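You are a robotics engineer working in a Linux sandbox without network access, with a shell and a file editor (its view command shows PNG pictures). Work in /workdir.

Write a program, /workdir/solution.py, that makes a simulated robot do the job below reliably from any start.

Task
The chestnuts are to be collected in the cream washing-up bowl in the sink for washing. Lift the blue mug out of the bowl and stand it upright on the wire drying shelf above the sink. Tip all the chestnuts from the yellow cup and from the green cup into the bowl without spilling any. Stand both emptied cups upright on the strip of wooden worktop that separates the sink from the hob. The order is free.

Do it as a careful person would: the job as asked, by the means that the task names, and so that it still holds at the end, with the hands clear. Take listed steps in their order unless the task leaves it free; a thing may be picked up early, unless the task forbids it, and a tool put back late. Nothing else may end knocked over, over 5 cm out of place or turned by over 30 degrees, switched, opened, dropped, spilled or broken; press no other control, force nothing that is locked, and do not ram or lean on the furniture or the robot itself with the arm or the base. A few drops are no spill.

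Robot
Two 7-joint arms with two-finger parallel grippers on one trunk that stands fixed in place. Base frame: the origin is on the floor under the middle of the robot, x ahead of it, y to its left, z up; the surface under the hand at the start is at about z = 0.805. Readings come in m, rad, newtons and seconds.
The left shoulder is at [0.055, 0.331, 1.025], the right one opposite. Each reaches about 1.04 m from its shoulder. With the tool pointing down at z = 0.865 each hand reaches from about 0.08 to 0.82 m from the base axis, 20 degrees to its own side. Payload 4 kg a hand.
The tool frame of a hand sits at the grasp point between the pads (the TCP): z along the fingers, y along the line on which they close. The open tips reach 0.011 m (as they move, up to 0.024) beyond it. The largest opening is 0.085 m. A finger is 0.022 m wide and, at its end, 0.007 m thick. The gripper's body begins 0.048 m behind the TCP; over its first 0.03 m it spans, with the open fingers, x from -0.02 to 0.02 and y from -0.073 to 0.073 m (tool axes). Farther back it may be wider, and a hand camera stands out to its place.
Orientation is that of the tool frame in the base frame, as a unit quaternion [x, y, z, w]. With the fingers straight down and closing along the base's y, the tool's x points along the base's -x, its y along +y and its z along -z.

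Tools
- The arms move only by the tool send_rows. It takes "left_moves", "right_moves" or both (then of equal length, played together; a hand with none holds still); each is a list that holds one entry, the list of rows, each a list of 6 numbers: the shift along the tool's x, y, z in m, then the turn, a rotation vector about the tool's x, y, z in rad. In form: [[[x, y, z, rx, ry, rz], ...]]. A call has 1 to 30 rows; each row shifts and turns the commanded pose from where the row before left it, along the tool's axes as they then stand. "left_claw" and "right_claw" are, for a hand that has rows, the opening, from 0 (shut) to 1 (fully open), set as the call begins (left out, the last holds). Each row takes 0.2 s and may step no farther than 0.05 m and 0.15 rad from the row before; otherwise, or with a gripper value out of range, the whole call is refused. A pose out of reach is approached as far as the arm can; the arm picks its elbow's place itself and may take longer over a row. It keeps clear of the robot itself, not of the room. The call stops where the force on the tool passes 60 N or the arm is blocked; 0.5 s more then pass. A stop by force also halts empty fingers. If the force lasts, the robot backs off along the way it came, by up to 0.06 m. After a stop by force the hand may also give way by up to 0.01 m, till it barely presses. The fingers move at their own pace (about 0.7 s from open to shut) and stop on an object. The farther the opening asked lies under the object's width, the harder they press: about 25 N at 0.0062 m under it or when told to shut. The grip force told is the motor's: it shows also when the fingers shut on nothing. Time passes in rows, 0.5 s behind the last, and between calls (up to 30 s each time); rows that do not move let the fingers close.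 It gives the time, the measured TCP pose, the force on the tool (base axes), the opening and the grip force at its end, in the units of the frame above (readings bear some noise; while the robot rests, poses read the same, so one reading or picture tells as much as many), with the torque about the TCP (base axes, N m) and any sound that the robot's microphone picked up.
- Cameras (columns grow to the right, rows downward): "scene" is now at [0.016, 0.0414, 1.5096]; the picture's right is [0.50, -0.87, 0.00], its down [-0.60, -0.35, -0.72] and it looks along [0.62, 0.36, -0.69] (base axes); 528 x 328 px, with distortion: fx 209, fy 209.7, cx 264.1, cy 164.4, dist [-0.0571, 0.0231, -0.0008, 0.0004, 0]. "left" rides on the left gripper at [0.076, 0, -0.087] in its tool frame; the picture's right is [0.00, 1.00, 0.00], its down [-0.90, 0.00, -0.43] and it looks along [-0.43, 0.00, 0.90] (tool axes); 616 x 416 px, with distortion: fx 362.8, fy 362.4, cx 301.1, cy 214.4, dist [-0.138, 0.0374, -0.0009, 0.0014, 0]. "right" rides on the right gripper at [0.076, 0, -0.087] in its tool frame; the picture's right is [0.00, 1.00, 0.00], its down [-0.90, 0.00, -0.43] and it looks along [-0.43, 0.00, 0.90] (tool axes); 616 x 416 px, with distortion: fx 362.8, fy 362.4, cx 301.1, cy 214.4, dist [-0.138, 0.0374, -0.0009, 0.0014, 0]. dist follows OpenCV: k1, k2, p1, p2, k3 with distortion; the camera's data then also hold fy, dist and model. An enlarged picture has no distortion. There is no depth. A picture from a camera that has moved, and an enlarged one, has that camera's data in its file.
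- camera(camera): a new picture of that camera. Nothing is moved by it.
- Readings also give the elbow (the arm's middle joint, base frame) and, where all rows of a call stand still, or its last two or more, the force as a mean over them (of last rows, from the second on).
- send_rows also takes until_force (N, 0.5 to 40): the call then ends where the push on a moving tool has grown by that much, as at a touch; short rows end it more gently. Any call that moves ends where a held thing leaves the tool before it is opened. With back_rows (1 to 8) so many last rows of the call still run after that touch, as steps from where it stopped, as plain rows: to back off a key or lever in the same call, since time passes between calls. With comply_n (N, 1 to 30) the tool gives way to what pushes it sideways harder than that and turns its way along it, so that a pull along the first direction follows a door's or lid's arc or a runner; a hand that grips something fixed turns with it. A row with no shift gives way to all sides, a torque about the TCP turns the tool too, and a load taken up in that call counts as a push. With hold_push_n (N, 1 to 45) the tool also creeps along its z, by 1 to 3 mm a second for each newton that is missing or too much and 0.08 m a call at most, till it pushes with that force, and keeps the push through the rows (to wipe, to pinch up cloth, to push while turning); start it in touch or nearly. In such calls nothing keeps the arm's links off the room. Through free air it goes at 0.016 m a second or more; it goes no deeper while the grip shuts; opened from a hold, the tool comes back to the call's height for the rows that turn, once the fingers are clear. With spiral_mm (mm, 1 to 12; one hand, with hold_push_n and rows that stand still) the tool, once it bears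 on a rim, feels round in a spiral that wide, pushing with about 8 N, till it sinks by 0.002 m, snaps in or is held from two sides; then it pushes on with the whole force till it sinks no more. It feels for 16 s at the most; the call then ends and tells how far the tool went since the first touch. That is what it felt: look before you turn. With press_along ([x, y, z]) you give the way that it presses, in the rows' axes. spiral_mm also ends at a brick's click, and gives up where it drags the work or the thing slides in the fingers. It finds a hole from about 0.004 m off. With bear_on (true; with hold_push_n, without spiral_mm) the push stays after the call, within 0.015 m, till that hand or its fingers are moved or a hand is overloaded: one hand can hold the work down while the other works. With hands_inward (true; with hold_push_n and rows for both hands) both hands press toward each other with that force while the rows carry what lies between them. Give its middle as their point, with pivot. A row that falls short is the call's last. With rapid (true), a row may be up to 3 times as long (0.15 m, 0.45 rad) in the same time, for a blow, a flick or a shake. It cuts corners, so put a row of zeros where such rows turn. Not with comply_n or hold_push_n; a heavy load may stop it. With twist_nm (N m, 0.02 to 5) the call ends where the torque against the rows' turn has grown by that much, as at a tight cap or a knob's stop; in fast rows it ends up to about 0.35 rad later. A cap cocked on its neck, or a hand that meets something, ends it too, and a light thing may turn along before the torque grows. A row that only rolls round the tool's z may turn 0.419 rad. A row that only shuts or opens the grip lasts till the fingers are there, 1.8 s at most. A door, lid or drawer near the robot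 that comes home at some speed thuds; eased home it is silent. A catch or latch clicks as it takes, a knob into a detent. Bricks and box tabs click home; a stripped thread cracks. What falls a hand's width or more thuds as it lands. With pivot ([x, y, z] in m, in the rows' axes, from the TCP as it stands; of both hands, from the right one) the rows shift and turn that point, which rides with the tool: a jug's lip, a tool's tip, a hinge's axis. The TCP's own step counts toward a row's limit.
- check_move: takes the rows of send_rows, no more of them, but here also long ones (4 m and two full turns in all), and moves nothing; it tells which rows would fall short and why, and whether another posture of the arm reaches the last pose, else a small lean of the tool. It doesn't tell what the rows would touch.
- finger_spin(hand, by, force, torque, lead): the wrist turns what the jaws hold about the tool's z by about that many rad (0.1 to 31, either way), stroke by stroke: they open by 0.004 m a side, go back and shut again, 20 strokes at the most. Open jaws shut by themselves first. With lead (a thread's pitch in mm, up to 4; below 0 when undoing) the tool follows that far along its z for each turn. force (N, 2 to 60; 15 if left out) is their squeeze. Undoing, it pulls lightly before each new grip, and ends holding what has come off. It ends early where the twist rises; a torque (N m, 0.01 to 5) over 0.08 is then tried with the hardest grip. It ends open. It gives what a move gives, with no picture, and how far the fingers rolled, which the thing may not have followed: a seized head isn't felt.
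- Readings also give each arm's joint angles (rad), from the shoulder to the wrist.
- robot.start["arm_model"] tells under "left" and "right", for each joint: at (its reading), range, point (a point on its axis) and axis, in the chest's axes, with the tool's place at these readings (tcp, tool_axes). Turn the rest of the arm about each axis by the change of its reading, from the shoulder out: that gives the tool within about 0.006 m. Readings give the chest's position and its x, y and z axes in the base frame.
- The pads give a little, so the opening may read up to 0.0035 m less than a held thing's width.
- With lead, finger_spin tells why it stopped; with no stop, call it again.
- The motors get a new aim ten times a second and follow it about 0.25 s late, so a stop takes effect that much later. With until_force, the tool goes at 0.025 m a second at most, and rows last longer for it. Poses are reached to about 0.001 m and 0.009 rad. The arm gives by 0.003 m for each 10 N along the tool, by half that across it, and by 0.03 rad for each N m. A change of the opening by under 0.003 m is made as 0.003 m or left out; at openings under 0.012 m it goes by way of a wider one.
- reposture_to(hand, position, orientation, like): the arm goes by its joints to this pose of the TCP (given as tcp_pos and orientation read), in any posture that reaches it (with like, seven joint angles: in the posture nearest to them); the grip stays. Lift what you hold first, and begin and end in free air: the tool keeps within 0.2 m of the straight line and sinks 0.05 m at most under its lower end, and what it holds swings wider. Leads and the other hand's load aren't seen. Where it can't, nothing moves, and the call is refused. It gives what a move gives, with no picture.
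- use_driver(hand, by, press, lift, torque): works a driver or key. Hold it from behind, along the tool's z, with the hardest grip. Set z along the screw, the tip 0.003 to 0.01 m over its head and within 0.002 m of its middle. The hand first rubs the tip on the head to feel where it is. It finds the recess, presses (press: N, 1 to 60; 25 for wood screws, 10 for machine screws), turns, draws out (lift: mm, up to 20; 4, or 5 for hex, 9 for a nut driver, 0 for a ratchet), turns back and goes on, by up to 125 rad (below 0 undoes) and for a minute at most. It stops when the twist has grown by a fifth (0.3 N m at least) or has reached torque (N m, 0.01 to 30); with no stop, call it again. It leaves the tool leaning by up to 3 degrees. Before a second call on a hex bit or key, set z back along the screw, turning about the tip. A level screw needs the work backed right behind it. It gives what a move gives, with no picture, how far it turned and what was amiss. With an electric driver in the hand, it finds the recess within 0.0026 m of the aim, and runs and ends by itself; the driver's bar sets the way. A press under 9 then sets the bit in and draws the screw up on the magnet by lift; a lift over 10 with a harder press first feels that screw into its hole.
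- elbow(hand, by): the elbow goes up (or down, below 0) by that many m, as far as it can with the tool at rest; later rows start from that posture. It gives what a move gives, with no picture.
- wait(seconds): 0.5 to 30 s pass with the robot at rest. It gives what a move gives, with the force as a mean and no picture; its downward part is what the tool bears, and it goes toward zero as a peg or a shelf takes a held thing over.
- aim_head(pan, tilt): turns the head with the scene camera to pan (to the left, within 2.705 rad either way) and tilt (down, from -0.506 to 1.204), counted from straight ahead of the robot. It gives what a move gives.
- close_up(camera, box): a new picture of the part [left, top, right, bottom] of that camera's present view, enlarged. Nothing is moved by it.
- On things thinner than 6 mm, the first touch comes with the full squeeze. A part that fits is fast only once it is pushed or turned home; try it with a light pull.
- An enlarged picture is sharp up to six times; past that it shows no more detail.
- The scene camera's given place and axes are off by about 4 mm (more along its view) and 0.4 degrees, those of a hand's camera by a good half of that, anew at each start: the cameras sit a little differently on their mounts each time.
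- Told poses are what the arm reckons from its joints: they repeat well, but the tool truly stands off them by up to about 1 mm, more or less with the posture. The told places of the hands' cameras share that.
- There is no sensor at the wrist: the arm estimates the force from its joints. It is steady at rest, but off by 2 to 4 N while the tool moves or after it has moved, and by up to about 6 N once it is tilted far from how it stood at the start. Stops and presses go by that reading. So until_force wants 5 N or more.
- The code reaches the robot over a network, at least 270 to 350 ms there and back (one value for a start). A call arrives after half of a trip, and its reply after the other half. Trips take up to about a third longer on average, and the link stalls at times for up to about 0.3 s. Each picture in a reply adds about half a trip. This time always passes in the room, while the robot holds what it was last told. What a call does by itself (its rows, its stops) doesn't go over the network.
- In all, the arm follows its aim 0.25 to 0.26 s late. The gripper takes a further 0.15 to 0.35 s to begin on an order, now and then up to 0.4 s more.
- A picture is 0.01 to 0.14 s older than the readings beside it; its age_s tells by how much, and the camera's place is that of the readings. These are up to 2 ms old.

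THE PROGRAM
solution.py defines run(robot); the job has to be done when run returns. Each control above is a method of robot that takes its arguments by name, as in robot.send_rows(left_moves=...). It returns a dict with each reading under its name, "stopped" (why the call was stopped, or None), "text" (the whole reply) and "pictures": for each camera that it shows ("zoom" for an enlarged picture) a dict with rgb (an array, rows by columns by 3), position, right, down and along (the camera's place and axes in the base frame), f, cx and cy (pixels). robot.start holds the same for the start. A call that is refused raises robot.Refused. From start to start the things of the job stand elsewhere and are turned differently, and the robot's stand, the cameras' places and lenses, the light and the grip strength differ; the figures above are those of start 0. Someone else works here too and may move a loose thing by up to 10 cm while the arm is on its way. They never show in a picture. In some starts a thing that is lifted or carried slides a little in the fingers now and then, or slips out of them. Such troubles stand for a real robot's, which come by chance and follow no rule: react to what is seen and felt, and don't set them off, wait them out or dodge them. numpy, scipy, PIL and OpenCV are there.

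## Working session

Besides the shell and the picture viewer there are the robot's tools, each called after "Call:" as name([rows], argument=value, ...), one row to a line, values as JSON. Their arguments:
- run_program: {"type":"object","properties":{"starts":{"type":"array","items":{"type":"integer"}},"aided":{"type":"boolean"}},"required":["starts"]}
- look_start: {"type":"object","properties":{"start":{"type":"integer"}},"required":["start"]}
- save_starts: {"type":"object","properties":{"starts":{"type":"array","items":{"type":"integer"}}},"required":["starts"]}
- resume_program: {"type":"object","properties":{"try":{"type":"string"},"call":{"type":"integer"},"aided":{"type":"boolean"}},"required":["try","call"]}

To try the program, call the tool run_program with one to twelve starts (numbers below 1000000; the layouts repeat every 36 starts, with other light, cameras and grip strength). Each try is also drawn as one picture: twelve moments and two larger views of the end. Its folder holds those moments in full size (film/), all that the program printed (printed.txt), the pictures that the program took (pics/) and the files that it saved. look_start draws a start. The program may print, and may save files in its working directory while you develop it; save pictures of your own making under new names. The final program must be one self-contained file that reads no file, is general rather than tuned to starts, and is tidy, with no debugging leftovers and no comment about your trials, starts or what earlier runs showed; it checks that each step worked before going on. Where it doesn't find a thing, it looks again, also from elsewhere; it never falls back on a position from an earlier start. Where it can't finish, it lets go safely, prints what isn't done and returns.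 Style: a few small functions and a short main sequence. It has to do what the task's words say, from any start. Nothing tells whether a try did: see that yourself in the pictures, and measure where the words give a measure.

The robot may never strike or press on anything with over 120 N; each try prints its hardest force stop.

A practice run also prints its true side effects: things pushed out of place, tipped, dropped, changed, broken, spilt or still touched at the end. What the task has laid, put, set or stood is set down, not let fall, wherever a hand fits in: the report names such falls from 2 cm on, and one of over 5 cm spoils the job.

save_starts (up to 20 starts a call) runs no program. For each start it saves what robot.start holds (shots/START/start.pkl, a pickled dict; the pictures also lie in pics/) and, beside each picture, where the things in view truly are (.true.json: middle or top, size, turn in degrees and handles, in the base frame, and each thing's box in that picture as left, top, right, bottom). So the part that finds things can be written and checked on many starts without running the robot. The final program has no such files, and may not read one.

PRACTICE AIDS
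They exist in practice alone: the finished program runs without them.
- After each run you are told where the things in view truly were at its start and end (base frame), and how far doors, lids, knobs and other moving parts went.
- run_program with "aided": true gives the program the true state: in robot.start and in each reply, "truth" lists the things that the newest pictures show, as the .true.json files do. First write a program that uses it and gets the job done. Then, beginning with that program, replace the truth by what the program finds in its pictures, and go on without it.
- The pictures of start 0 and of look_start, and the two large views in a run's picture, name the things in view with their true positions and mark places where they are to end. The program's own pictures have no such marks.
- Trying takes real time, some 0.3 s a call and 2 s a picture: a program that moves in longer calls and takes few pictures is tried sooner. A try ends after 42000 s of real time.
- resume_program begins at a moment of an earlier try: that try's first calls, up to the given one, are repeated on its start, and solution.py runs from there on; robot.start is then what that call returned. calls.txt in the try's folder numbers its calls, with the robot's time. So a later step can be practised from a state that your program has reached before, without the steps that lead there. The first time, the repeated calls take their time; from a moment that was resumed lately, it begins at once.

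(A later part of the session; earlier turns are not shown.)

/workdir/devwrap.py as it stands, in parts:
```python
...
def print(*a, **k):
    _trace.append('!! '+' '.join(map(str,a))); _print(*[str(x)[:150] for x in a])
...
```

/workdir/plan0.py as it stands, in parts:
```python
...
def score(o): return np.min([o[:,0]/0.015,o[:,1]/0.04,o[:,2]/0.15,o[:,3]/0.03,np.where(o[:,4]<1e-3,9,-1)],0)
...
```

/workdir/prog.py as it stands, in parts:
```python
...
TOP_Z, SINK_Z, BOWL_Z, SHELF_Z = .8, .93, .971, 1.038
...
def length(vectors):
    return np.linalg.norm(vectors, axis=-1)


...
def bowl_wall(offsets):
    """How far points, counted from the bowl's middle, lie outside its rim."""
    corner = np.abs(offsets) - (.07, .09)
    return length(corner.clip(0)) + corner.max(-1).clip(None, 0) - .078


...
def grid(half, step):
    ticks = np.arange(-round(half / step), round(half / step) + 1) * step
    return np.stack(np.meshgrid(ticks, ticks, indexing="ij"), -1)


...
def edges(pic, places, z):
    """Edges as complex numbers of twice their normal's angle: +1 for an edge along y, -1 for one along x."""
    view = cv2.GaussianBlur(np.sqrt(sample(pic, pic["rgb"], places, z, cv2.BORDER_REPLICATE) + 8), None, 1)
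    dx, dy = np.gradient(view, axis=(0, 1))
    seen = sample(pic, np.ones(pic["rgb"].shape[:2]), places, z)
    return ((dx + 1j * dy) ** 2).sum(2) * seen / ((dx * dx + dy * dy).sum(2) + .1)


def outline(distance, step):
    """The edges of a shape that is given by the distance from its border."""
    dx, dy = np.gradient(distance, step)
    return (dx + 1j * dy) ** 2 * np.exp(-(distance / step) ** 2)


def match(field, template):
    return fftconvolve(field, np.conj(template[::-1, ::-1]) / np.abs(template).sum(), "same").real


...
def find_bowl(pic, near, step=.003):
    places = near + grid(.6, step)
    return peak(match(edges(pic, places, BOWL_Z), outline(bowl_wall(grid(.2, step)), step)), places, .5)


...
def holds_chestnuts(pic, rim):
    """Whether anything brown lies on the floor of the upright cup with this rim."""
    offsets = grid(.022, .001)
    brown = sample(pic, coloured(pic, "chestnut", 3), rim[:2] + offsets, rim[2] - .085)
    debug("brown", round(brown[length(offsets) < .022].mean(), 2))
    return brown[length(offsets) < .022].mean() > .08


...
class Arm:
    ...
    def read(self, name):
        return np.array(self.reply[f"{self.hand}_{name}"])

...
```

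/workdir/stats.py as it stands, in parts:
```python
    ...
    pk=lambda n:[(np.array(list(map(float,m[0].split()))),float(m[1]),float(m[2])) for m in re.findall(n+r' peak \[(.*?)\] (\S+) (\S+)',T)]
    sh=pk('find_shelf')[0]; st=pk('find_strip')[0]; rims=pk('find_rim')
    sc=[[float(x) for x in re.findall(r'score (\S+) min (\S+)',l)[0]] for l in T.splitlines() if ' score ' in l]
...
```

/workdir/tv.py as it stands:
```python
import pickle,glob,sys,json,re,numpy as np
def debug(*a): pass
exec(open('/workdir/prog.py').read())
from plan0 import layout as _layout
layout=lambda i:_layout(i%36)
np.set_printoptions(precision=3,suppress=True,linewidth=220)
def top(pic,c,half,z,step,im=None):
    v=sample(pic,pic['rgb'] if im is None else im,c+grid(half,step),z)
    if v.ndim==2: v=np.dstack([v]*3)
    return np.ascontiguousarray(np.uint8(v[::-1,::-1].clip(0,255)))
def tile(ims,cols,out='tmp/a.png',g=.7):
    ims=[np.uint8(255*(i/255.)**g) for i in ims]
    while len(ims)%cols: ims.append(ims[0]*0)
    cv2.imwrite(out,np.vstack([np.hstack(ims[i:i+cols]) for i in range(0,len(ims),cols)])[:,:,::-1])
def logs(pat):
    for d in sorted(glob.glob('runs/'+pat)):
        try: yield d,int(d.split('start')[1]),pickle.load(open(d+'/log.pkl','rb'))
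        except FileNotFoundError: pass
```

Call:
run_program(starts=[104729,215011,330017,448213,550007,661919,777001,888123,999331,12345,54321,7011])

```text
start 104729: the program ran to its end; ended at 294 s after 135 calls; force stops 0; side effects: none; picture: runs/009_start104729/film.png
truly, at the start (base frame, m): enamel mug middle [0.57, 0.125, 0.879], turned -90.0 degrees; drying shelf top [0.8, 0.105, 1.038], turned -90.0 degrees; plastic cup middle [0.395, -0.153, 0.85], turned 116.0 degrees; washing up bowl middle [0.57, 0.14, 0.903], turned -90.0 degrees; worktop next to the sink top [0.55, -0.17, 0.8], turned -90.0 degrees; plastic cup middle [0.565, -0.162, 0.85], turned 121.0 degrees; dish cloth middle [0.423, 0.126, 0.931], its own corners [[0.418, 0.224, 0.883], [0.415, 0.035, 0.874], [0.432, 0.029, 0.909], [0.427, 0.215, 0.9]], 15% lying open
truly, at the end (base frame, m): enamel mug middle [0.775, 0.155, 1.078], turned -44.0 degrees; drying shelf top [0.8, 0.105, 1.038], turned -90.0 degrees; plastic cup middle [0.414, -0.168, 0.85], turned 103.0 degrees; washing up bowl middle [0.57, 0.14, 0.903], turned -90.0 degrees; worktop next to the sink top [0.55, -0.17, 0.8], turned -90.0 degrees; plastic cup middle [0.594, -0.167, 0.85], turned 108.0 degrees
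truly, parts that move: brass tap spout turns from -15 (shut) to 45 (open) degrees: 3 at the start, 3 to 3 on the way, 3 at the end; brass tap hot handle turns from 0 (shut) to 120 (open) degrees: 0 at the start, 0 to 0 on the way, 0 at the end; brass tap cold handle turns from 0 (shut) to 120 (open) degrees: 0 at the start, 0 to 0 on the way, 0 at the end; kettle lid turns from 0 (shut) to 82 (open) degrees: -0 at the start, -0 to -0 on the way, -0 at the end; sink rail drying shelf turns from 0 (shut) to 88 (open) degrees: -0 at the start, -0 to -0 on the way, -0 at the end; sink rail drying rack slides from -30 (shut) to 0 (open) mm: 0 at the start, 0 to 0 on the way, -0 at the end; sink rail caddy slides from -90 (shut) to 40 (open) mm: -0 at the start, -0 to -0 on the way, -0 at the end; sink rail grater hook slides from -10 (shut) to 10 (open) mm: 0 at the start, 0 to 0 on the way, 0 at the end

start 215011: the program ran to its end; ended at 304 s after 135 calls; force stops 0; side effects: none; picture: runs/009_start215011/film.png
truly, at the start (base frame, m): enamel mug middle [0.47, 0.375, 0.879], turned -90.0 degrees; drying shelf top [0.7, 0.355, 1.038], turned -90.0 degrees; plastic cup middle [0.387, 0.114, 0.85], turned 121.0 degrees; washing up bowl middle [0.47, 0.39, 0.903], turned -90.0 degrees; worktop next to the sink top [0.45, 0.08, 0.8], turned -90.0 degrees; plastic cup middle [0.633, 0.115, 0.85], turned -17.0 degrees; dish cloth middle [0.322, 0.376, 0.931], its own corners [[0.318, 0.475, 0.883], [0.315, 0.285, 0.874], [0.332, 0.279, 0.909], [0.327, 0.465, 0.9]], 15% lying open; sink rail drying shelf middle [0.685, 0.355, 1.036], turned to -0.0 degrees (shut 0.0, open 88.0); pan rail first hook middle [0.809, -0.018, 1.279], slid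 to 0.0 (shut -0.04, open 0.04)
truly, at the end (base frame, m): enamel mug middle [0.678, 0.352, 1.078], turned -15.0 degrees; plastic cup middle [0.351, 0.078, 0.85], turned 149.0 degrees; washing up bowl middle [0.47, 0.39, 0.903], turned -90.0 degrees; worktop next to the sink top [0.45, 0.08, 0.8], turned -90.0 degrees; plastic cup middle [0.531, 0.077, 0.85], turned -1.0 degrees; pan rail fourth hook middle [0.808, -0.635, 1.29], slid to -0.0 (shut -0.04, open 0.04); pan rail third hook middle [0.808, -0.421, 1.287], slid to 0.0 (shut -0.04, open 0.04); whisk middle [0.534, -0.73, 0.937], turned -90.0 degrees; shutter crank middle [0.618, -0.911, 1.554], turned to -0.0 degrees (shut 0.0, open 2880.0); wooden spatula middle [0.561, -0.749, 0.961], turned -90.0 degrees; serving spoon middle [0.642, -0.747, 0.967], turned -90.0 degrees; lid middle [0.378, -0.899, 1.024], turned -105.0 degrees; bowl scraper middle [0.588, -0.746, 0.957], turned -90.0 degrees; nylon spatula middle [0.615, -0.753, 0.973], turned -90.0 degrees
truly, parts that move: sink rail drying shelf turns from 0 (shut) to 88 (open) degrees: -0 at the start, -0 to -0 on the way, -0 at the end; pan rail first hook slides from -40 (shut) to 40 (open) mm: 0 at the start, 0 to 0 on the way, 0 at the end; brass tap spout turns from -15 (shut) to 45 (open) degrees: 3 at the start, 3 to 3 on the way, 3 at the end; brass tap hot handle turns from 0 (shut) to 120 (open) degrees: 0 at the start, 0 to 0 on the way, 0 at the end; brass tap cold handle turns from 0 (shut) to 120 (open) degrees: 0 at the start, 0 to 0 on the way, 0 at the end; pan rail third hook slides from -40 (shut) to 40 (open) mm: 0 at the start, 0 to 0 on the way, 0 at the end; sink rail drying rack slides from -30 (shut) to 0 (open) mm: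 0 at the start, 0 to 0 on the way, -0 at the end; sink rail caddy slides from -90 (shut) to 40 (open) mm: -0 at the start, -0 to -0 on the way, -0 at the end

start 330017: the program ran to its end; ended at 284 s after 135 calls; force stops 0; side effects: none; picture: runs/009_start330017/film.png
truly, at the start (base frame, m): enamel mug middle [0.57, 0.125, 0.879], turned -90.0 degrees; plastic cup middle [0.395, -0.153, 0.85], turned 116.0 degrees; washing up bowl middle [0.57, 0.14, 0.903], turned -90.0 degrees; worktop next to the sink top [0.55, -0.17, 0.8], turned -90.0 degrees; plastic cup middle [0.565, -0.162, 0.85], turned 121.0 degrees; dish cloth middle [0.423, 0.126, 0.931], its own corners [[0.418, 0.224, 0.883], [0.415, 0.035, 0.874], [0.432, 0.029, 0.909], [0.427, 0.215, 0.9]], 15% lying open
truly, at the end (base frame, m): enamel mug middle [0.772, 0.161, 1.078], turned -47.0 degrees; drying shelf top [0.8, 0.105, 1.038], turned -90.0 degrees; plastic cup middle [0.427, -0.171, 0.85], turned 100.0 degrees; washing up bowl middle [0.57, 0.14, 0.903], turned -90.0 degrees; worktop next to the sink top [0.55, -0.17, 0.8], turned -90.0 degrees; plastic cup middle [0.606, -0.17, 0.85], turned 98.0 degrees
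truly, parts that move: brass tap spout turns from -15 (shut) to 45 (open) degrees: 3 at the start, 3 to 3 on the way, 3 at the end; brass tap cold handle turns from 0 (shut) to 120 (open) degrees: 0 at the start, 0 to 0 on the way, 0 at the end; brass tap hot handle turns from 0 (shut) to 120 (open) degrees: 0 at the start, 0 to 0 on the way, 0 at the end; kettle lid turns from 0 (shut) to 82 (open) degrees: -0 at the start, -0 to -0 on the way, -0 at the end; sink rail drying shelf turns from 0 (shut) to 88 (open) degrees: -0 at the start, -0 to -0 on the way, -0 at the end; sink rail drying rack slides from -30 (shut) to 0 (open) mm: 0 at the start, 0 to 0 on the way, -0 at the end; sink rail grater hook slides from -10 (shut) to 10 (open) mm: 0 at the start, 0 to 0 on the way, 0 at the end; sink rail caddy slides from -90 (shut) to 40 (open) mm: -0 at the start, -0 to -0 on the way, -0 at the end

start 448213: the program ran to its end; ended at 279 s after 135 calls; force stops 0; side effects: none; picture: runs/009_start448213/film.png
truly, at the start (base frame, m): enamel mug middle [0.57, 0.475, 0.879], turned -90.0 degrees; drying shelf top [0.8, 0.455, 1.038], turned -90.0 degrees; plastic cup middle [0.473, 0.223, 0.85], turned 149.0 degrees; washing up bowl middle [0.57, 0.49, 0.903], turned -90.0 degrees; worktop next to the sink top [0.55, 0.18, 0.8], turned -90.0 degrees; plastic cup middle [0.732, 0.177, 0.85], turned -103.0 degrees; dish cloth middle [0.423, 0.476, 0.931], its own corners [[0.418, 0.574, 0.883], [0.415, 0.385, 0.874], [0.432, 0.379, 0.909], [0.427, 0.565, 0.9]], 15% lying open
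truly, at the end (base frame, m): enamel mug middle [0.765, 0.386, 1.078], turned -32.0 degrees; plastic cup middle [0.422, 0.185, 0.85], turned 150.0 degrees; washing up bowl middle [0.57, 0.49, 0.903], turned -90.0 degrees; worktop next to the sink top [0.55, 0.18, 0.8], turned -90.0 degrees; plastic cup middle [0.693, 0.184, 0.85], turned -104.0 degrees; brass tap spout middle [0.434, 0.98, 1.133], turned to 3.0 degrees (shut -15.0, open 45.0); lid middle [0.478, -0.799, 1.024], turned -105.0 degrees; shutter crank middle [0.717, -0.811, 1.554], turned to -0.0 degrees (shut 0.0, open 2880.0); whisk middle [0.634, -0.63, 0.937], turned -90.0 degrees; nook window middle [0.2, -0.875, 1.559], turned to 0.0 degrees (shut 0.0, open 70.0)
truly, parts that move: brass tap spout turns from -15 (shut) to 45 (open) degrees: 3 at the start, 3 to 3 on the way, 3 at the end; sink rail drying shelf turns from 0 (shut) to 88 (open) degrees: -0 at the start, -0 to -0 on the way, -0 at the end; sink rail drying rack slides from -30 (shut) to 0 (open) mm: 0 at the start, 0 to 0 on the way, -0 at the end; sink rail caddy slides from -90 (shut) to 40 (open) mm: -0 at the start, -0 to -0 on the way, -0 at the end; sink rail grater hook slides from -10 (shut) to 10 (open) mm: 0 at the start, 0 to 0 on the way, 0 at the end; pan rail first hook slides from -40 (shut) to 40 (open) mm: 0 at the start, 0 to 0 on the way, 0 at the end; pan rail second hook slides from -40 (shut) to 40 (open) mm: -0 at the start, -0 to -0 on the way, -0 at the end; shutter crank turns from 0 (shut) to 2880 (open) degrees: -0 at the start, -0 to -0 on the way, -0 at the end

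start 550007: the program ran to its end; ended at 307 s after 135 calls; force stops 0; side effects: none; picture: runs/009_start550007/film.png
truly, at the start (base frame, m): enamel mug middle [0.47, 0.275, 0.879], turned -90.0 degrees; drying shelf top [0.7, 0.255, 1.038], turned -90.0 degrees; plastic cup middle [0.252, -0.065, 0.85], turned 6.0 degrees; washing up bowl middle [0.47, 0.29, 0.903], turned -90.0 degrees; plastic cup middle [0.42, 0.006, 0.85], turned -62.0 degrees; dish cloth middle [0.323, 0.276, 0.931], its own corners [[0.318, 0.374, 0.883], [0.315, 0.185, 0.874], [0.332, 0.179, 0.909], [0.327, 0.365, 0.9]], 15% lying open; sink rail drying shelf middle [0.685, 0.255, 1.036], turned to -0.0 degrees (shut 0.0, open 88.0); box grater middle [0.8, 0.033, 1.161], turned -90.0 degrees
truly, at the end (base frame, m): enamel mug middle [0.68, 0.313, 1.078], turned -16.0 degrees; drying shelf top [0.7, 0.255, 1.038], turned -90.0 degrees; plastic cup middle [0.594, -0.026, 0.85], turned -54.0 degrees; washing up bowl middle [0.47, 0.29, 0.903], turned -90.0 degrees; plastic cup middle [0.356, -0.025, 0.85], turned -32.0 degrees; pan rail third hook middle [0.808, -0.521, 1.287], slid to 0.0 (shut -0.04, open 0.04)
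truly, parts that move: sink rail drying shelf turns from 0 (shut) to 88 (open) degrees: -0 at the start, -0 to -0 on the way, -0 at the end; brass tap spout turns from -15 (shut) to 45 (open) degrees: 3 at the start, 3 to 3 on the way, 3 at the end; brass tap hot handle turns from 0 (shut) to 120 (open) degrees: 0 at the start, 0 to 0 on the way, 0 at the end; brass tap cold handle turns from 0 (shut) to 120 (open) degrees: 0 at the start, 0 to 0 on the way, 0 at the end; sink rail drying rack slides from -30 (shut) to 0 (open) mm: 0 at the start, 0 to 0 on the way, -0 at the end; sink rail caddy slides from -90 (shut) to 40 (open) mm: -0 at the start, -0 to -0 on the way, -0 at the end; sink rail grater hook slides from -10 (shut) to 10 (open) mm: 0 at the start, 0 to 0 on the way, 0 at the end; pan rail first hook slides from -40 (shut) to 40 (open) mm: 0 at the start, 0 to 0 on the way, 0 at the end

start 661919: the program ran to its end; ended at 279 s after 135 calls; force stops 0; side effects: none; picture: runs/009_start661919/film.png
truly, at the start (base frame, m): enamel mug middle [0.67, 0.175, 0.879], turned -90.0 degrees; drying shelf top [0.9, 0.155, 1.038], turned -90.0 degrees; plastic cup middle [0.584, -0.07, 0.85], turned 160.0 degrees; washing up bowl middle [0.67, 0.19, 0.903], turned -90.0 degrees; worktop next to the sink top [0.65, -0.12, 0.8], turned -90.0 degrees; plastic cup middle [0.826, -0.105, 0.85], turned 142.0 degrees; dish cloth middle [0.523, 0.176, 0.931], its own corners [[0.518, 0.274, 0.883], [0.515, 0.085, 0.874], [0.532, 0.079, 0.909], [0.527, 0.265, 0.9]], 15% lying open
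truly, at the end (base frame, m): enamel mug middle [0.865, 0.209, 1.078], turned -61.0 degrees; drying shelf top [0.9, 0.155, 1.038], turned -90.0 degrees; plastic cup middle [0.606, -0.128, 0.85], turned 144.0 degrees; washing up bowl middle [0.67, 0.19, 0.903], turned -90.0 degrees; plastic cup middle [0.786, -0.127, 0.85], turned 141.0 degrees
truly, parts that move: brass tap spout turns from -15 (shut) to 45 (open) degrees: 3 at the start, 3 to 3 on the way, 3 at the end; brass tap hot handle turns from 0 (shut) to 120 (open) degrees: 0 at the start, 0 to 0 on the way, 0 at the end; brass tap cold handle turns from 0 (shut) to 120 (open) degrees: 0 at the start, 0 to 0 on the way, 0 at the end; sink rail drying shelf turns from 0 (shut) to 88 (open) degrees: -0 at the start, -0 to -0 on the way, -0 at the end; sink rail drying rack slides from -30 (shut) to 0 (open) mm: 0 at the start, 0 to 0 on the way, -0 at the end; sink rail grater hook slides from -10 (shut) to 10 (open) mm: 0 at the start, 0 to 0 on the way, 0 at the end; sink rail caddy slides from -90 (shut) to 40 (open) mm: -0 at the start, -0 to -0 on the way, -0 at the end; air fryer power key slides from 0 (shut) to 2 (open) mm: -0 at the start, -0 to -0 on the way, -0 at the end

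start 777001: the program ran to its end; ended at 291 s after 135 calls; force stops 0; side effects: none; picture: runs/009_start777001/film.png
truly, at the start (base frame, m): enamel mug middle [0.57, 0.475, 0.879], turned -90.0 degrees; drying shelf top [0.8, 0.455, 1.038], turned -90.0 degrees; plastic cup middle [0.473, 0.223, 0.85], turned 149.0 degrees; washing up bowl middle [0.57, 0.49, 0.903], turned -90.0 degrees; worktop next to the sink top [0.55, 0.18, 0.8], turned -90.0 degrees; plastic cup middle [0.732, 0.177, 0.85], turned -103.0 degrees; dish cloth middle [0.423, 0.476, 0.931], its own corners [[0.418, 0.574, 0.883], [0.415, 0.385, 0.874], [0.432, 0.379, 0.909], [0.427, 0.565, 0.9]], 15% lying open
truly, at the end (base frame, m): enamel mug middle [0.773, 0.398, 1.078], turned -18.0 degrees; plastic cup middle [0.42, 0.188, 0.85], turned 142.0 degrees; washing up bowl middle [0.57, 0.49, 0.903], turned -90.0 degrees; worktop next to the sink top [0.55, 0.18, 0.8], turned -90.0 degrees; plastic cup middle [0.694, 0.186, 0.85], turned -107.0 degrees; brass tap spout middle [0.434, 0.98, 1.133], turned to 3.0 degrees (shut -15.0, open 45.0); lid middle [0.478, -0.799, 1.024], turned -105.0 degrees; shutter crank middle [0.717, -0.811, 1.554], turned to -0.0 degrees (shut 0.0, open 2880.0); whisk middle [0.634, -0.63, 0.937], turned -90.0 degrees; nook window middle [0.2, -0.875, 1.559], turned to 0.0 degrees (shut 0.0, open 70.0)
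truly, parts that move: brass tap spout turns from -15 (shut) to 45 (open) degrees: 3 at the start, 3 to 3 on the way, 3 at the end; sink rail drying shelf turns from 0 (shut) to 88 (open) degrees: -0 at the start, -0 to -0 on the way, -0 at the end; sink rail drying rack slides from -30 (shut) to 0 (open) mm: 0 at the start, 0 to 0 on the way, -0 at the end; sink rail grater hook slides from -10 (shut) to 10 (open) mm: 0 at the start, 0 to 0 on the way, 0 at the end; pan rail first hook slides from -40 (shut) to 40 (open) mm: 0 at the start, 0 to 0 on the way, 0 at the end; sink rail caddy slides from -90 (shut) to 40 (open) mm: -0 at the start, -0 to -0 on the way, -0 at the end; pan rail second hook slides from -40 (shut) to 40 (open) mm: -0 at the start, -0 to -0 on the way, -0 at the end; shutter crank turns from 0 (shut) to 2880 (open) degrees: -0 at the start, -0 to -0 on the way, -0 at the end

start 888123: the program ran to its end; ended at 300 s after 137 calls; force stops 0; side effects: none; picture: runs/009_start888123/film.png
truly, at the start (base frame, m): enamel mug middle [0.47, 0.275, 0.879], turned -90.0 degrees; drying shelf top [0.7, 0.255, 1.038], turned -90.0 degrees; plastic cup middle [0.49, -0.01, 0.85], turned -21.0 degrees; washing up bowl middle [0.47, 0.29, 0.903], turned -90.0 degrees; worktop next to the sink top [0.45, -0.02, 0.8], turned -90.0 degrees; plastic cup middle [0.636, 0.028, 0.85], turned -36.0 degrees; dish cloth middle [0.323, 0.276, 0.931], its own corners [[0.318, 0.374, 0.883], [0.315, 0.185, 0.874], [0.332, 0.179, 0.909], [0.327, 0.365, 0.9]], 15% lying open; box grater middle [0.8, 0.033, 1.161], turned -90.0 degrees; frying pan middle [0.798, -0.118, 1.063], turned 180.0 degrees; sink rail drying shelf middle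 [0.685, 0.255, 1.036], turned to -0.0 degrees (shut 0.0, open 88.0)
truly, at the end (base frame, m): enamel mug middle [0.677, 0.297, 1.078], turned -17.0 degrees; drying shelf top [0.7, 0.255, 1.038], turned -90.0 degrees; plastic cup middle [0.41, -0.026, 0.85], turned -2.0 degrees; washing up bowl middle [0.47, 0.29, 0.903], turned -90.0 degrees; worktop next to the sink top [0.45, -0.02, 0.8], turned -90.0 degrees; plastic cup middle [0.591, -0.028, 0.85], turned -30.0 degrees; pan rail third hook middle [0.808, -0.521, 1.287], slid to 0.0 (shut -0.04, open 0.04)
truly, parts that move: sink rail drying shelf turns from 0 (shut) to 88 (open) degrees: -0 at the start, -0 to -0 on the way, -0 at the end; brass tap spout turns from -15 (shut) to 45 (open) degrees: 3 at the start, 3 to 3 on the way, 3 at the end; brass tap cold handle turns from 0 (shut) to 120 (open) degrees: 0 at the start, 0 to 0 on the way, 0 at the end; brass tap hot handle turns from 0 (shut) to 120 (open) degrees: 0 at the start, 0 to 0 on the way, 0 at the end; sink rail drying rack slides from -30 (shut) to 0 (open) mm: 0 at the start, 0 to 0 on the way, -0 at the end; sink rail caddy slides from -90 (shut) to 40 (open) mm: -0 at the start, -0 to -0 on the way, -0 at the end; sink rail grater hook slides from -10 (shut) to 10 (open) mm: 0 at the start, 0 to 0 on the way, 0 at the end; pan rail first hook slides from -40 (shut) to 40 (open) mm: 0 at the start, 0 to 0 on the way, 0 at the end

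start 999331: the program ran to its end; ended at 286 s after 135 calls; force stops 0; side effects: none; picture: runs/009_start999331/film.png
truly, at the start (base frame, m): enamel mug middle [0.62, 0.175, 0.879], turned -90.0 degrees; drying shelf top [0.85, 0.155, 1.038], turned -90.0 degrees; plastic cup middle [0.401, -0.109, 0.85], turned 174.0 degrees; washing up bowl middle [0.62, 0.19, 0.903], turned -90.0 degrees; worktop next to the sink top [0.6, -0.12, 0.8], turned -90.0 degrees; plastic cup middle [0.744, -0.157, 0.85], turned 43.0 degrees; dish cloth middle [0.473, 0.176, 0.931], its own corners [[0.468, 0.274, 0.883], [0.465, 0.085, 0.874], [0.482, 0.079, 0.909], [0.477, 0.265, 0.9]], 15% lying open
truly, at the end (base frame, m): enamel mug middle [0.817, 0.205, 1.078], turned -61.0 degrees; drying shelf top [0.85, 0.155, 1.038], turned -90.0 degrees; plastic cup middle [0.462, -0.116, 0.85], turned 174.0 degrees; washing up bowl middle [0.62, 0.19, 0.903], turned -90.0 degrees; worktop next to the sink top [0.6, -0.12, 0.8], turned -90.0 degrees; plastic cup middle [0.643, -0.116, 0.85], turned 74.0 degrees
truly, parts that move: brass tap spout turns from -15 (shut) to 45 (open) degrees: 3 at the start, 3 to 3 on the way, 3 at the end; brass tap hot handle turns from 0 (shut) to 120 (open) degrees: 0 at the start, 0 to 0 on the way, 0 at the end; brass tap cold handle turns from 0 (shut) to 120 (open) degrees: 0 at the start, 0 to 0 on the way, 0 at the end; sink rail drying shelf turns from 0 (shut) to 88 (open) degrees: -0 at the start, -0 to -0 on the way, -0 at the end; sink rail drying rack slides from -30 (shut) to 0 (open) mm: 0 at the start, 0 to 0 on the way, -0 at the end; sink rail caddy slides from -90 (shut) to 40 (open) mm: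 -0 at the start, -0 to -0 on the way, -0 at the end; sink rail grater hook slides from -10 (shut) to 10 (open) mm: 0 at the start, 0 to 0 on the way, 0 at the end; pan rail first hook slides from -40 (shut) to 40 (open) mm: 0 at the start, 0 to 0 on the way, 0 at the end

start 12345: the program ran to its end; ended at 282 s after 135 calls; force stops 0; side effects: none; picture: runs/009_start12345/film.png
truly, at the start (base frame, m): enamel mug middle [0.57, 0.375, 0.879], turned -90.0 degrees; drying shelf top [0.8, 0.355, 1.038], turned -90.0 degrees; plastic cup middle [0.419, 0.122, 0.85], turned 173.0 degrees; washing up bowl middle [0.57, 0.39, 0.903], turned -90.0 degrees; worktop next to the sink top [0.55, 0.08, 0.8], turned -90.0 degrees; plastic cup middle [0.731, 0.054, 0.85], turned 91.0 degrees; dish cloth middle [0.423, 0.376, 0.931], its own corners [[0.418, 0.474, 0.883], [0.415, 0.285, 0.874], [0.432, 0.279, 0.909], [0.427, 0.465, 0.9]], 15% lying open
truly, at the end (base frame, m): enamel mug middle [0.762, 0.346, 1.078], turned -100.0 degrees; plastic cup middle [0.418, 0.08, 0.85], turned -173.0 degrees; washing up bowl middle [0.57, 0.39, 0.903], turned -90.0 degrees; worktop next to the sink top [0.55, 0.08, 0.8], turned -90.0 degrees; plastic cup middle [0.595, 0.08, 0.85], turned 93.0 degrees; brass tap spout middle [0.434, 0.88, 1.133], turned to 3.0 degrees (shut -15.0, open 45.0); lid middle [0.478, -0.899, 1.024], turned -105.0 degrees; whisk middle [0.634, -0.73, 0.937], turned -90.0 degrees
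truly, parts that move: brass tap spout turns from -15 (shut) to 45 (open) degrees: 3 at the start, 3 to 3 on the way, 3 at the end; brass tap hot handle turns from 0 (shut) to 120 (open) degrees: 0 at the start, 0 to 0 on the way, 0 at the end; sink rail drying shelf turns from 0 (shut) to 88 (open) degrees: -0 at the start, -0 to -0 on the way, -0 at the end; sink rail grater hook slides from -10 (shut) to 10 (open) mm: 0 at the start, 0 to 0 on the way, 0 at the end; sink rail drying rack slides from -30 (shut) to 0 (open) mm: 0 at the start, 0 to 0 on the way, -0 at the end; pan rail first hook slides from -40 (shut) to 40 (open) mm: 0 at the start, 0 to 0 on the way, 0 at the end; sink rail caddy slides from -90 (shut) to 40 (open) mm: -0 at the start, -0 to -0 on the way, -0 at the end; pan rail second hook slides from -40 (shut) to 40 (open) mm: -0 at the start, -0 to -0 on the way, -0 at the end

start 54321: the program ran to its end; ended at 283 s after 135 calls; force stops 0; side effects: none; picture: runs/009_start54321/film.png
truly, at the start (base frame, m): enamel mug middle [0.57, 0.375, 0.879], turned -90.0 degrees; drying shelf top [0.8, 0.355, 1.038], turned -90.0 degrees; plastic cup middle [0.419, 0.122, 0.85], turned 173.0 degrees; washing up bowl middle [0.57, 0.39, 0.903], turned -90.0 degrees; worktop next to the sink top [0.55, 0.08, 0.8], turned -90.0 degrees; plastic cup middle [0.731, 0.054, 0.85], turned 91.0 degrees; dish cloth middle [0.423, 0.376, 0.931], its own corners [[0.418, 0.474, 0.883], [0.415, 0.285, 0.874], [0.432, 0.279, 0.909], [0.427, 0.465, 0.9]], 15% lying open
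truly, at the end (base frame, m): enamel mug middle [0.778, 0.342, 1.078], turned -23.0 degrees; plastic cup middle [0.417, 0.073, 0.85], turned -174.0 degrees; washing up bowl middle [0.57, 0.39, 0.903], turned -90.0 degrees; worktop next to the sink top [0.55, 0.08, 0.8], turned -90.0 degrees; plastic cup middle [0.596, 0.075, 0.85], turned 95.0 degrees; lid middle [0.478, -0.899, 1.024], turned -105.0 degrees; whisk middle [0.634, -0.73, 0.937], turned -90.0 degrees
truly, parts that move: brass tap spout turns from -15 (shut) to 45 (open) degrees: 3 at the start, 3 to 3 on the way, 3 at the end; brass tap hot handle turns from 0 (shut) to 120 (open) degrees: 0 at the start, 0 to 0 on the way, 0 at the end; sink rail drying shelf turns from 0 (shut) to 88 (open) degrees: -0 at the start, -0 to -0 on the way, -0 at the end; sink rail grater hook slides from -10 (shut) to 10 (open) mm: 0 at the start, 0 to 0 on the way, 0 at the end; sink rail drying rack slides from -30 (shut) to 0 (open) mm: 0 at the start, 0 to 0 on the way, -0 at the end; pan rail first hook slides from -40 (shut) to 40 (open) mm: 0 at the start, 0 to 0 on the way, 0 at the end; sink rail caddy slides from -90 (shut) to 40 (open) mm: -0 at the start, -0 to -0 on the way, -0 at the end; pan rail second hook slides from -40 (shut) to 40 (open) mm: -0 at the start, -0 to -0 on the way, -0 at the end

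start 7011: the program ran to its end; ended at 275 s after 135 calls; force stops 0; side effects: none; picture: runs/009_start7011/film.png
truly, at the start (base frame, m): enamel mug middle [0.62, 0.425, 0.879], turned -90.0 degrees; drying shelf top [0.85, 0.405, 1.038], turned -90.0 degrees; plastic cup middle [0.461, 0.174, 0.85], turned 35.0 degrees; washing up bowl middle [0.62, 0.44, 0.903], turned -90.0 degrees; worktop next to the sink top [0.6, 0.13, 0.8], turned -90.0 degrees; plastic cup middle [0.753, 0.088, 0.85], turned -7.0 degrees; dish cloth middle [0.473, 0.426, 0.931], its own corners [[0.468, 0.524, 0.883], [0.465, 0.335, 0.874], [0.482, 0.329, 0.909], [0.477, 0.515, 0.9]], 15% lying open
truly, at the end (base frame, m): enamel mug middle [0.815, 0.332, 1.078], turned -61.0 degrees; plastic cup middle [0.472, 0.133, 0.85], turned 51.0 degrees; washing up bowl middle [0.62, 0.44, 0.903], turned -90.0 degrees; worktop next to the sink top [0.6, 0.13, 0.8], turned -90.0 degrees; plastic cup middle [0.742, 0.133, 0.85], turned 8.0 degrees; brass tap spout middle [0.484, 0.93, 1.133], turned to 3.0 degrees (shut -15.0, open 45.0); lid middle [0.528, -0.849, 1.024], turned -105.0 degrees; nook window middle [0.25, -0.925, 1.559], turned to 0.0 degrees (shut 0.0, open 70.0)
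truly, parts that move: brass tap spout turns from -15 (shut) to 45 (open) degrees: 3 at the start, 3 to 3 on the way, 3 at the end; sink rail drying shelf turns from 0 (shut) to 88 (open) degrees: -0 at the start, -0 to -0 on the way, -0 at the end; sink rail drying rack slides from -30 (shut) to 0 (open) mm: 0 at the start, 0 to 0 on the way, -0 at the end; sink rail caddy slides from -90 (shut) to 40 (open) mm: -0 at the start, -0 to -0 on the way, -0 at the end; sink rail grater hook slides from -10 (shut) to 10 (open) mm: 0 at the start, 0 to 0 on the way, 0 at the end; pan rail first hook slides from -40 (shut) to 40 (open) mm: 0 at the start, 0 to 0 on the way, 0 at the end; pan rail second hook slides from -40 (shut) to 40 (open) mm: -0 at the start, -0 to -0 on the way, -0 at the end; nook window turns from 0 (shut) to 70 (open) degrees: 0 at the start, 0 to 0 on the way, 0 at the end
```

```bash
cd /workdir && sed -i "s/sh=pk('find_shelf')\[0\]/sh=pk('find_shelf')[-1]/" stats.py && python3 stats.py '009*'; sed 's/ q\[[^]]*\]//' runs/009_start888123/trace.txt | grep -n "peak\|stopped" | cut -c1-110 | head -40
```

```text
104729 shelf [-11.  -3.] 0.3 strip [-1.  2.] 0.92 bowl [0.65, 0.68, 0.71] rim min 0.79 0.6 brown ['0.0', '0.0'] plan l3.3 l3.8 l2.2 r1.9 r1.9 r2.8 r1.9 r1.8 r3.4 ref 0 !! 0
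12345 shelf [-9.  4.] 0.3 strip [1. 3.] 0.95 bowl [0.61, 0.61, 0.61] rim min 0.77 0.58 brown ['0.0', '0.0'] plan l3.4 l3.6 l1.9 r1.6 r1.5 r2.9 r1.8 r1.7 r3.1 ref 0 !! 0
215011 shelf [-10.  -0.] 0.32 strip [ 6. -1.] 0.96 bowl [0.64, 0.68, 0.68] rim min 0.79 0.58 brown ['0.0', '0.0'] plan l3.5 l3.4 l2.3 r1.9 r1.9 r2.7 r1.8 r1.8 r2.9 ref 0 !! 0
330017 shelf [-11.   5.] 0.37 strip [11. -6.] 0.92 bowl [0.71, 0.72, 0.69] rim min 0.79 0.59 brown ['0.0', '0.0'] plan l3.3 l3.9 l1.8 r1.9 r1.9 r3.0 r1.9 r1.9 r3.4 ref 0 !! 0
448213 shelf [-19.  -3.] 0.32 strip [7. 4.] 0.96 bowl [0.66, 0.64, 0.4] rim min 0.82 0.59 brown ['0.0', '0.0'] plan l3.3 l3.6 l2.0 r1.0 r1.0 r2.7 l2.0 l2.0 l2.6 ref 0 !! 0
54321 shelf [-13.  -9.] 0.31 strip [ 1. -6.] 0.95 bowl [0.7, 0.65, 0.65] rim min 0.76 0.59 brown ['0.0', '0.0'] plan l3.4 l3.6 l2.0 r1.5 r1.5 r2.9 r1.8 r1.7 r3.1 ref 0 !! 0
550007 shelf [-9.  2.] 0.31 strip [ 9. -3.] 0.89 bowl [0.79, 0.78, 0.79] rim min 0.8 0.6 brown ['0.0', '0.0'] plan l3.5 l3.5 l2.3 r2.1 r2.1 r2.2 r2.0 r2.1 r2.5 ref 0 !! 0
661919 shelf [-13.   1.] 0.36 strip [ 1. -6.] 0.95 bowl [0.62, 0.63, 0.66] rim min 0.77 0.62 brown ['0.0', '0.0'] plan l3.2 l3.5 l0.8 r1.3 r2.1 r2.9 r1.9 r1.9 r2.8 ref 0 !! 0
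7011 shelf [-16.  -4.] 0.34 strip [6. 3.] 0.9 bowl [0.66, 0.69, 0.36] rim min 0.81 0.61 brown ['0.0', '0.0'] plan l3.2 l3.8 l2.0 r1.0 r1.1 r2.9 l2.1 l2.1 l2.3 ref 0 !! 0
777001 shelf [-14.   5.] 0.31 strip [6. 4.] 0.96 bowl [0.72, 0.67, 0.41] rim min 0.76 0.59 brown ['0.0', '0.0'] plan l3.4 l3.6 l1.9 r1.0 r1.0 r2.6 l2.0 l2.1 l2.6 ref 0 !! 0
888123 shelf [-12. -15.] 0.32 strip [ 4. -8.] 0.97 bowl [0.77, 0.8, 0.78] rim min 0.75 0.59 brown ['0.0', '0.0'] plan l3.5 l3.5 l2.0 r2.0 r2.0 r2.9 r0.6 r2.0 r2.5 ref 1 !! 0
999331 shelf [-13.  -1.] 0.31 strip [-3.  4.] 0.91 bowl [0.57, 0.56, 0.57] rim min 0.68 0.59 brown ['0.0', '0.0'] plan l3.3 l3.8 l1.8 r1.9 r1.8 r3.1 r1.9 r1.9 r3.2 ref 0 !! 0
4:      find_bowl peak [0.478 0.286] 0.77 0.5
7:      find_shelf peak [0.692 0.25 ] 0.4 0.28
9:      find_strip peak [ 0.454 -0.028] 0.97 0.65
16:      find_shelf peak [0.688 0.24 ] 0.32 0.28
23:      find_rim peak [0.47 0.29] 0.93 0.55
29:      find_rim peak [0.471 0.29 ] 0.92 0.55
32:      find_rim peak [0.47  0.291] 0.75 0.55
35:      find_rim peak [0.472 0.292] 0.59 0.4
44:  #33 82.6 set_down l [0.645 0.333 1.101] w0.0083 g21.6 F[-2.3, -1.0, 0.2] stopped in row 19 (left hand): t
45:  #34 84.4 set_down l [0.645 0.332 1.101] w0.0083 g21.1 F[-1.6, 0.3, 1.1] stopped in row 4 (left hand): the
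54:      find_rim peak [0.664 0.295] 0.86 0.55
57:      find_rim peak [ 0.494 -0.014] 0.89 0.55
60:      find_rim peak [0.64  0.023] 0.81 0.55
66:      find_rim peak [ 0.487 -0.007] 0.91 0.55
69:      find_rim peak [ 0.487 -0.009] 0.85 0.55
72:      find_rim peak [ 0.487 -0.008] 0.63 0.4
79:      find_bowl peak [0.475 0.286] 0.8 0.5
97:  #79 177.7 set_down r [ 0.409 -0.027  0.871] w0.0694 g18.5 F[-0.3, -0.6, -0.7] stopped in row 18 (right ha
98:  #80 179.2 set_down r [ 0.409 -0.028  0.871] w0.0694 g18.4 F[-0.2, -0.5, -1.4] stopped in row 3 (right han
107:      find_rim peak [ 0.415 -0.031] 0.82 0.55
110:      find_rim peak [ 0.415 -0.031] 0.83 0.55
113:      find_rim peak [0.64  0.023] 0.82 0.55
119:      find_rim peak [0.634 0.03 ] 0.87 0.55
122:      find_rim peak [0.633 0.029] 0.82 0.55
125:      find_rim peak [0.634 0.03 ] 0.59 0.4
132:      find_bowl peak [0.478 0.286] 0.78 0.5
150:  #125 279.7 set_down r [ 0.589 -0.027  0.872] w0.0701 g18.8 F[-2.7, 1.5, -0.5] stopped in row 19 (right h
151:  #126 281.2 set_down r [ 0.59  -0.028  0.872] w0.0701 g18.7 F[-1.0, 1.4, -1.6] stopped in row 3 (right ha
162:      find_rim peak [ 0.594 -0.032] 0.82 0.55
```

View /workdir/tmp/a.png

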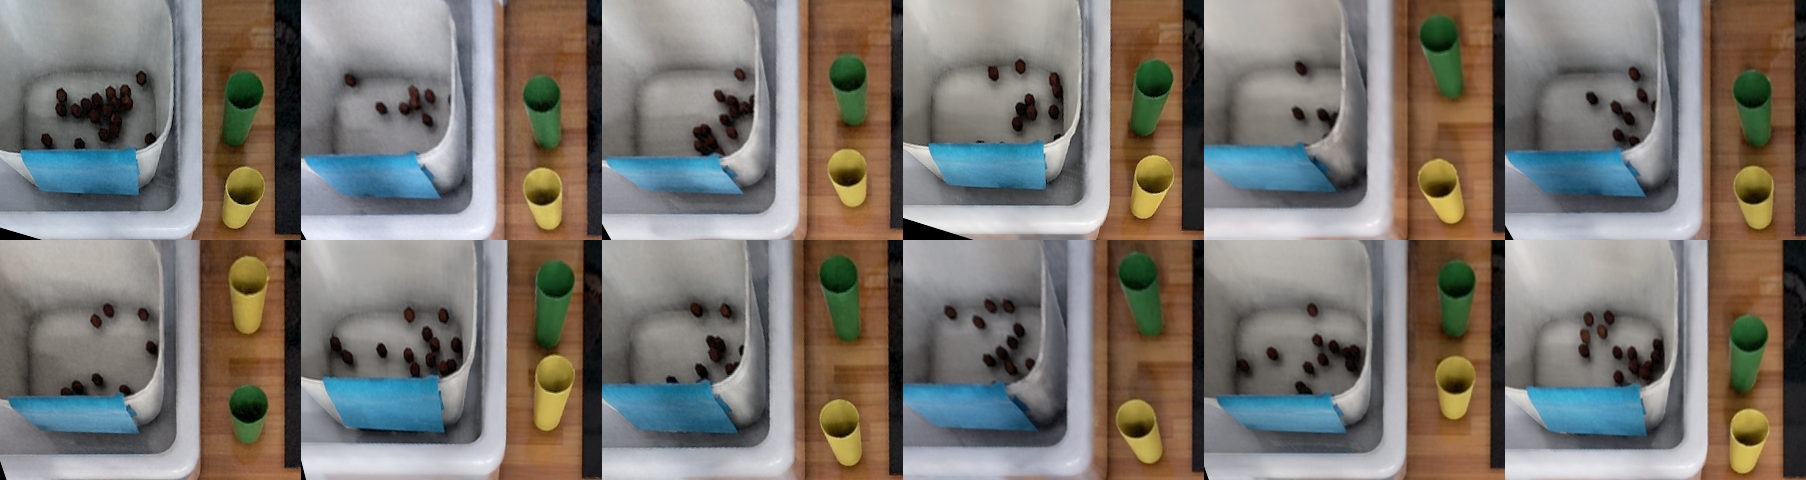

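```bash
cd /workdir && cat > t7.py <<'E'
exec(open('/workdir/tv.py').read())
np.set_printoptions(precision=2,suppress=True,linewidth=220)
def peak(score,places,least):
    b=places.reshape(-1,2)[score.argmax()]
    return b,score.max(),score[length(places-b)>.05].max()
br=[]
def debug(*a): br.append(a[1])
for d,i,L in logs('00[89]*'):
    B,c=layout(i)
    M=[e for e in L if e['tag'].startswith('shelve_mug/carry')]
    h=M[0]['cam']; s=M[0]['state']
    tilt=180-Rotation.from_quat(s[h+'_orientation']).as_euler('ZYZ',degrees=True)[1]
    w=[e['state'][h+'_grip_width']*1e3 for e in M]
    t=[[x['tilt'] for x in (e['truth'] or []) if x['name']=='enamel mug'] for e in M]
    b=find_bowl(L[0]['pic'],np.array([.55,.25]))
    P=[e for e in L if e['tag']=='empty_cup/pour/carry']
    o=[find_bowl(e['pic'],B) for e in P[::3]]
    br.clear()
    for e in P[::3]: holds_chestnuts(e['pic'],e['state'][e['cam']+'_tcp_pos']+np.array([0,0,.028]))
    print(i,f'tilt {tilt:.0f} g{s[h+"_gripper_force"]:.0f}',np.array(w),sum(t,[]),f'bowl {b[1]:.2f}/{b[2]:.2f} hand',*[f'{length(x[0]-B)*1e3:.0f}:{x[1]:.2f}/{x[2]:.2f}' for x in o],'full',*br)
E
python3 t7.py
```

```text
38 tilt 25 g28 [8.4 8.4 8.4] [2, 3, 2] bowl 0.63/0.44 hand 6:0.33/0.27 6:0.32/0.27 full 0.91 0.78
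41 tilt 33 g31 [ 9.9 10.5  9.9] [2, 2, 2] bowl 0.69/0.47 hand 370:0.27/0.27 240:0.28/0.28 full 0.88 0.8
43 tilt 33 g26 [11.3 11.5 11.5] [1, 2, 1] bowl 0.66/0.46 hand 368:0.30/0.29 4:0.32/0.29 full 0.83 0.78
44 tilt 25 g41 [8.3 8.3 8.3] [2, 2, 2] bowl 0.75/0.54 hand 3:0.32/0.29 3:0.32/0.29 full 0.89 0.75
45 tilt 25 g19 [8.8 8.4 7.6] [3, 3, 5] bowl 0.71/0.45 hand 3:0.27/0.27 9:0.27/0.27 full 0.94 0.69
46 tilt 41 g34 [10.9 10.9 10.9] [7, 7, 7] bowl 0.70/0.53 hand 374:0.30/0.30 374:0.30/0.30 full 0.75 0.59
47 tilt 25 g39 [8.5 8.5 8.5] [2, 2, 2] bowl 0.75/0.47 hand 3:0.32/0.24 3:0.32/0.29 full 0.88 0.87
48 tilt 33 g21 [10.8 10.8 10.8] [4, 4, 4] bowl 0.72/0.47 hand 6:0.32/0.29 6:0.32/0.30 full 0.8 0.81
50 tilt 41 g32 [14.3  8.4  7.9] [3, 14, 18] bowl 0.66/0.40 hand 3:0.27/0.27 372:0.28/0.27 full 0.91 0.87
51 tilt 25 g38 [8.4 8.4 8.4] [1, 2, 2] bowl 0.74/0.49 hand 4:0.33/0.27 3:0.33/0.28 full 0.89 0.88
52 tilt 41 g27 [13.9 13.9 13.9] [5, 5, 4] bowl 0.66/0.44 hand 91:0.30/0.29 9:0.29/0.22 full 0.79 0.73
62 tilt 41 g39 [13.6 13.6 13.6] [5, 4, 4] bowl 0.62/0.41 hand 97:0.30/0.29 6:0.33/0.29 full 0.86 0.85
104729 tilt 33 g22 [10.8 10.8 10.8] [] bowl 0.65/0.53 hand 6:0.30/0.30 249:0.29/0.29 full 0.76 0.76
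12345 tilt 25 g41 [8.3 8.3 8.3] [] bowl 0.61/0.41 hand 6:0.31/0.31 0:0.33/0.30 full 0.9 0.88
215011 tilt 25 g32 [8.8 8.8 8.8] [] bowl 0.64/0.41 hand 247:0.27/0.24 247:0.26/0.25 full 0.92 0.94
330017 tilt 33 g42 [10.9 10.9 10.9] [] bowl 0.71/0.48 hand 232:0.31/0.30 193:0.33/0.29 full 0.66 0.53
448213 tilt 33 g30 [11.5 11.5 11.5] [] bowl 0.66/0.42 hand 4:0.33/0.27 242:0.33/0.32 full 0.9 0.69
54321 tilt 25 g29 [8.4 8.4 8. ] [] bowl 0.70/0.45 hand 9:0.30/0.28 239:0.32/0.31 full 0.87 0.87
550007 tilt 25 g32 [8.3 8.3 8.3] [] bowl 0.79/0.49 hand 3:0.30/0.24 0:0.30/0.26 full 0.85 0.76
661919 tilt 41 g36 [14.3 14.8 14.8] [] bowl 0.62/0.41 hand 238:0.29/0.28 4:0.29/0.26 full 0.77 0.63
7011 tilt 33 g36 [11.2 11.6 11.6] [] bowl 0.66/0.40 hand 0:0.33/0.29 238:0.31/0.30 full 0.89 0.81
777001 tilt 33 g36 [9.9 9.9 9.9] [] bowl 0.72/0.45 hand 9:0.31/0.28 241:0.32/0.29 full 0.78 0.59
888123 tilt 25 g22 [8.3 8.3 8.3] [] bowl 0.77/0.46 hand 7:0.30/0.28 9:0.30/0.28 full 0.9 0.75
999331 tilt 33 g40 [11.2 11.6 11.6] [] bowl 0.57/0.45 hand 3:0.31/0.30 3:0.30/0.30 full 0.78 0.85
```

```bash
cd /workdir && cat > t8.py <<'E'
exec(open('/workdir/tv.py').read())
np.set_printoptions(precision=2,suppress=True,linewidth=220)
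print({x:[i for i in range(36) if abs(layout(i)[0][0]-x)<.01] for x in (.47,.52,.57,.62,.67)})
data=[]
for d,i,L in logs('00[789]*'):
    B,c=layout(i)
    data.append(('survey',B,L[0]['pic']))
    for e in L:
        if e['tag']=='empty_cup/pour/from_head': data.append(('gate',B,e['pic']))
for step,flank in ((.003,0),(.003,.5),(.002,0),(.002,.5)):
    R={'survey':[],'gate':[]}
    for k,B,p in data:
        places=B+grid(.45,step); w=bowl_wall(grid(.2,step))
        f=edges(p,places,BOWL_Z)
        s=match(f,outline(w,step))
        if flank: s=s-flank*match(f,outline(w+.012,step)+outline(w-.012,step))
        dist=length(places-B); R[k].append((s[dist<.022].max(),s[dist>.035].max(),*(places[dist>.035][s[dist>.035].argmax()]-B)))
    for k,v in R.items():
        v=np.array(v); print(step,flank,k,'true',np.sort(v[:,0])[:7],'false',np.sort(v[:,1])[-3:],'ratio',np.sort(v[:,0]/v[:,1])[:5],v[v[:,1].argmax(),2:])
E
python3 t8.py
```

```text
{0.47: [0, 3, 4, 8, 9, 15, 17, 19, 31, 35], 0.52: [2, 11, 20, 30], 0.57: [5, 12, 13, 18, 22, 24, 25, 32, 33, 34], 0.62: [1, 6, 7, 10, 27, 28, 29], 0.67: [14, 16, 21, 23, 26]}
0.003 0 survey true [0.57 0.6  0.61 0.62 0.62 0.62 0.64] false [0.51 0.53 0.53] ratio [1.25 1.3  1.32 1.35 1.38] [ 0.01 -0.04]
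0.003 0 gate true [0.1  0.11 0.12 0.13 0.19 0.57 0.57] false [0.52 0.52 0.53] ratio [0.27 0.3  0.3  0.33 0.52] [-0.14 -0.05]
0.003 0.5 survey true [0.43 0.45 0.49 0.49 0.49 0.5  0.51] false [0.42 0.45 0.45] ratio [1.09 1.21 1.35 1.41 1.43] [0.29 0.02]
0.003 0.5 gate true [0.08 0.1  0.11 0.13 0.19 0.44 0.44] false [0.41 0.42 0.43] ratio [0.3  0.31 0.35 0.42 0.62] [-0.14 -0.05]
0.002 0 survey true [0.54 0.55 0.55 0.57 0.57 0.59 0.6 ] false [0.48 0.48 0.49] ratio [1.3  1.34 1.37 1.37 1.39] [0.3  0.02]
0.002 0 gate true [0.1  0.11 0.11 0.13 0.19 0.53 0.54] false [0.46 0.47 0.47] ratio [0.28 0.29 0.29 0.36 0.53] [-0.14 -0.05]
0.002 0.5 survey true [0.42 0.44 0.47 0.47 0.49 0.49 0.51] false [0.41 0.44 0.47] ratio [1.17 1.23 1.28 1.34 1.35] [0.3  0.02]
0.002 0.5 gate true [0.08 0.1  0.11 0.13 0.19 0.43 0.44] false [0.41 0.41 0.42] ratio [0.28 0.32 0.33 0.42 0.59] [-0.13 -0.05]
```

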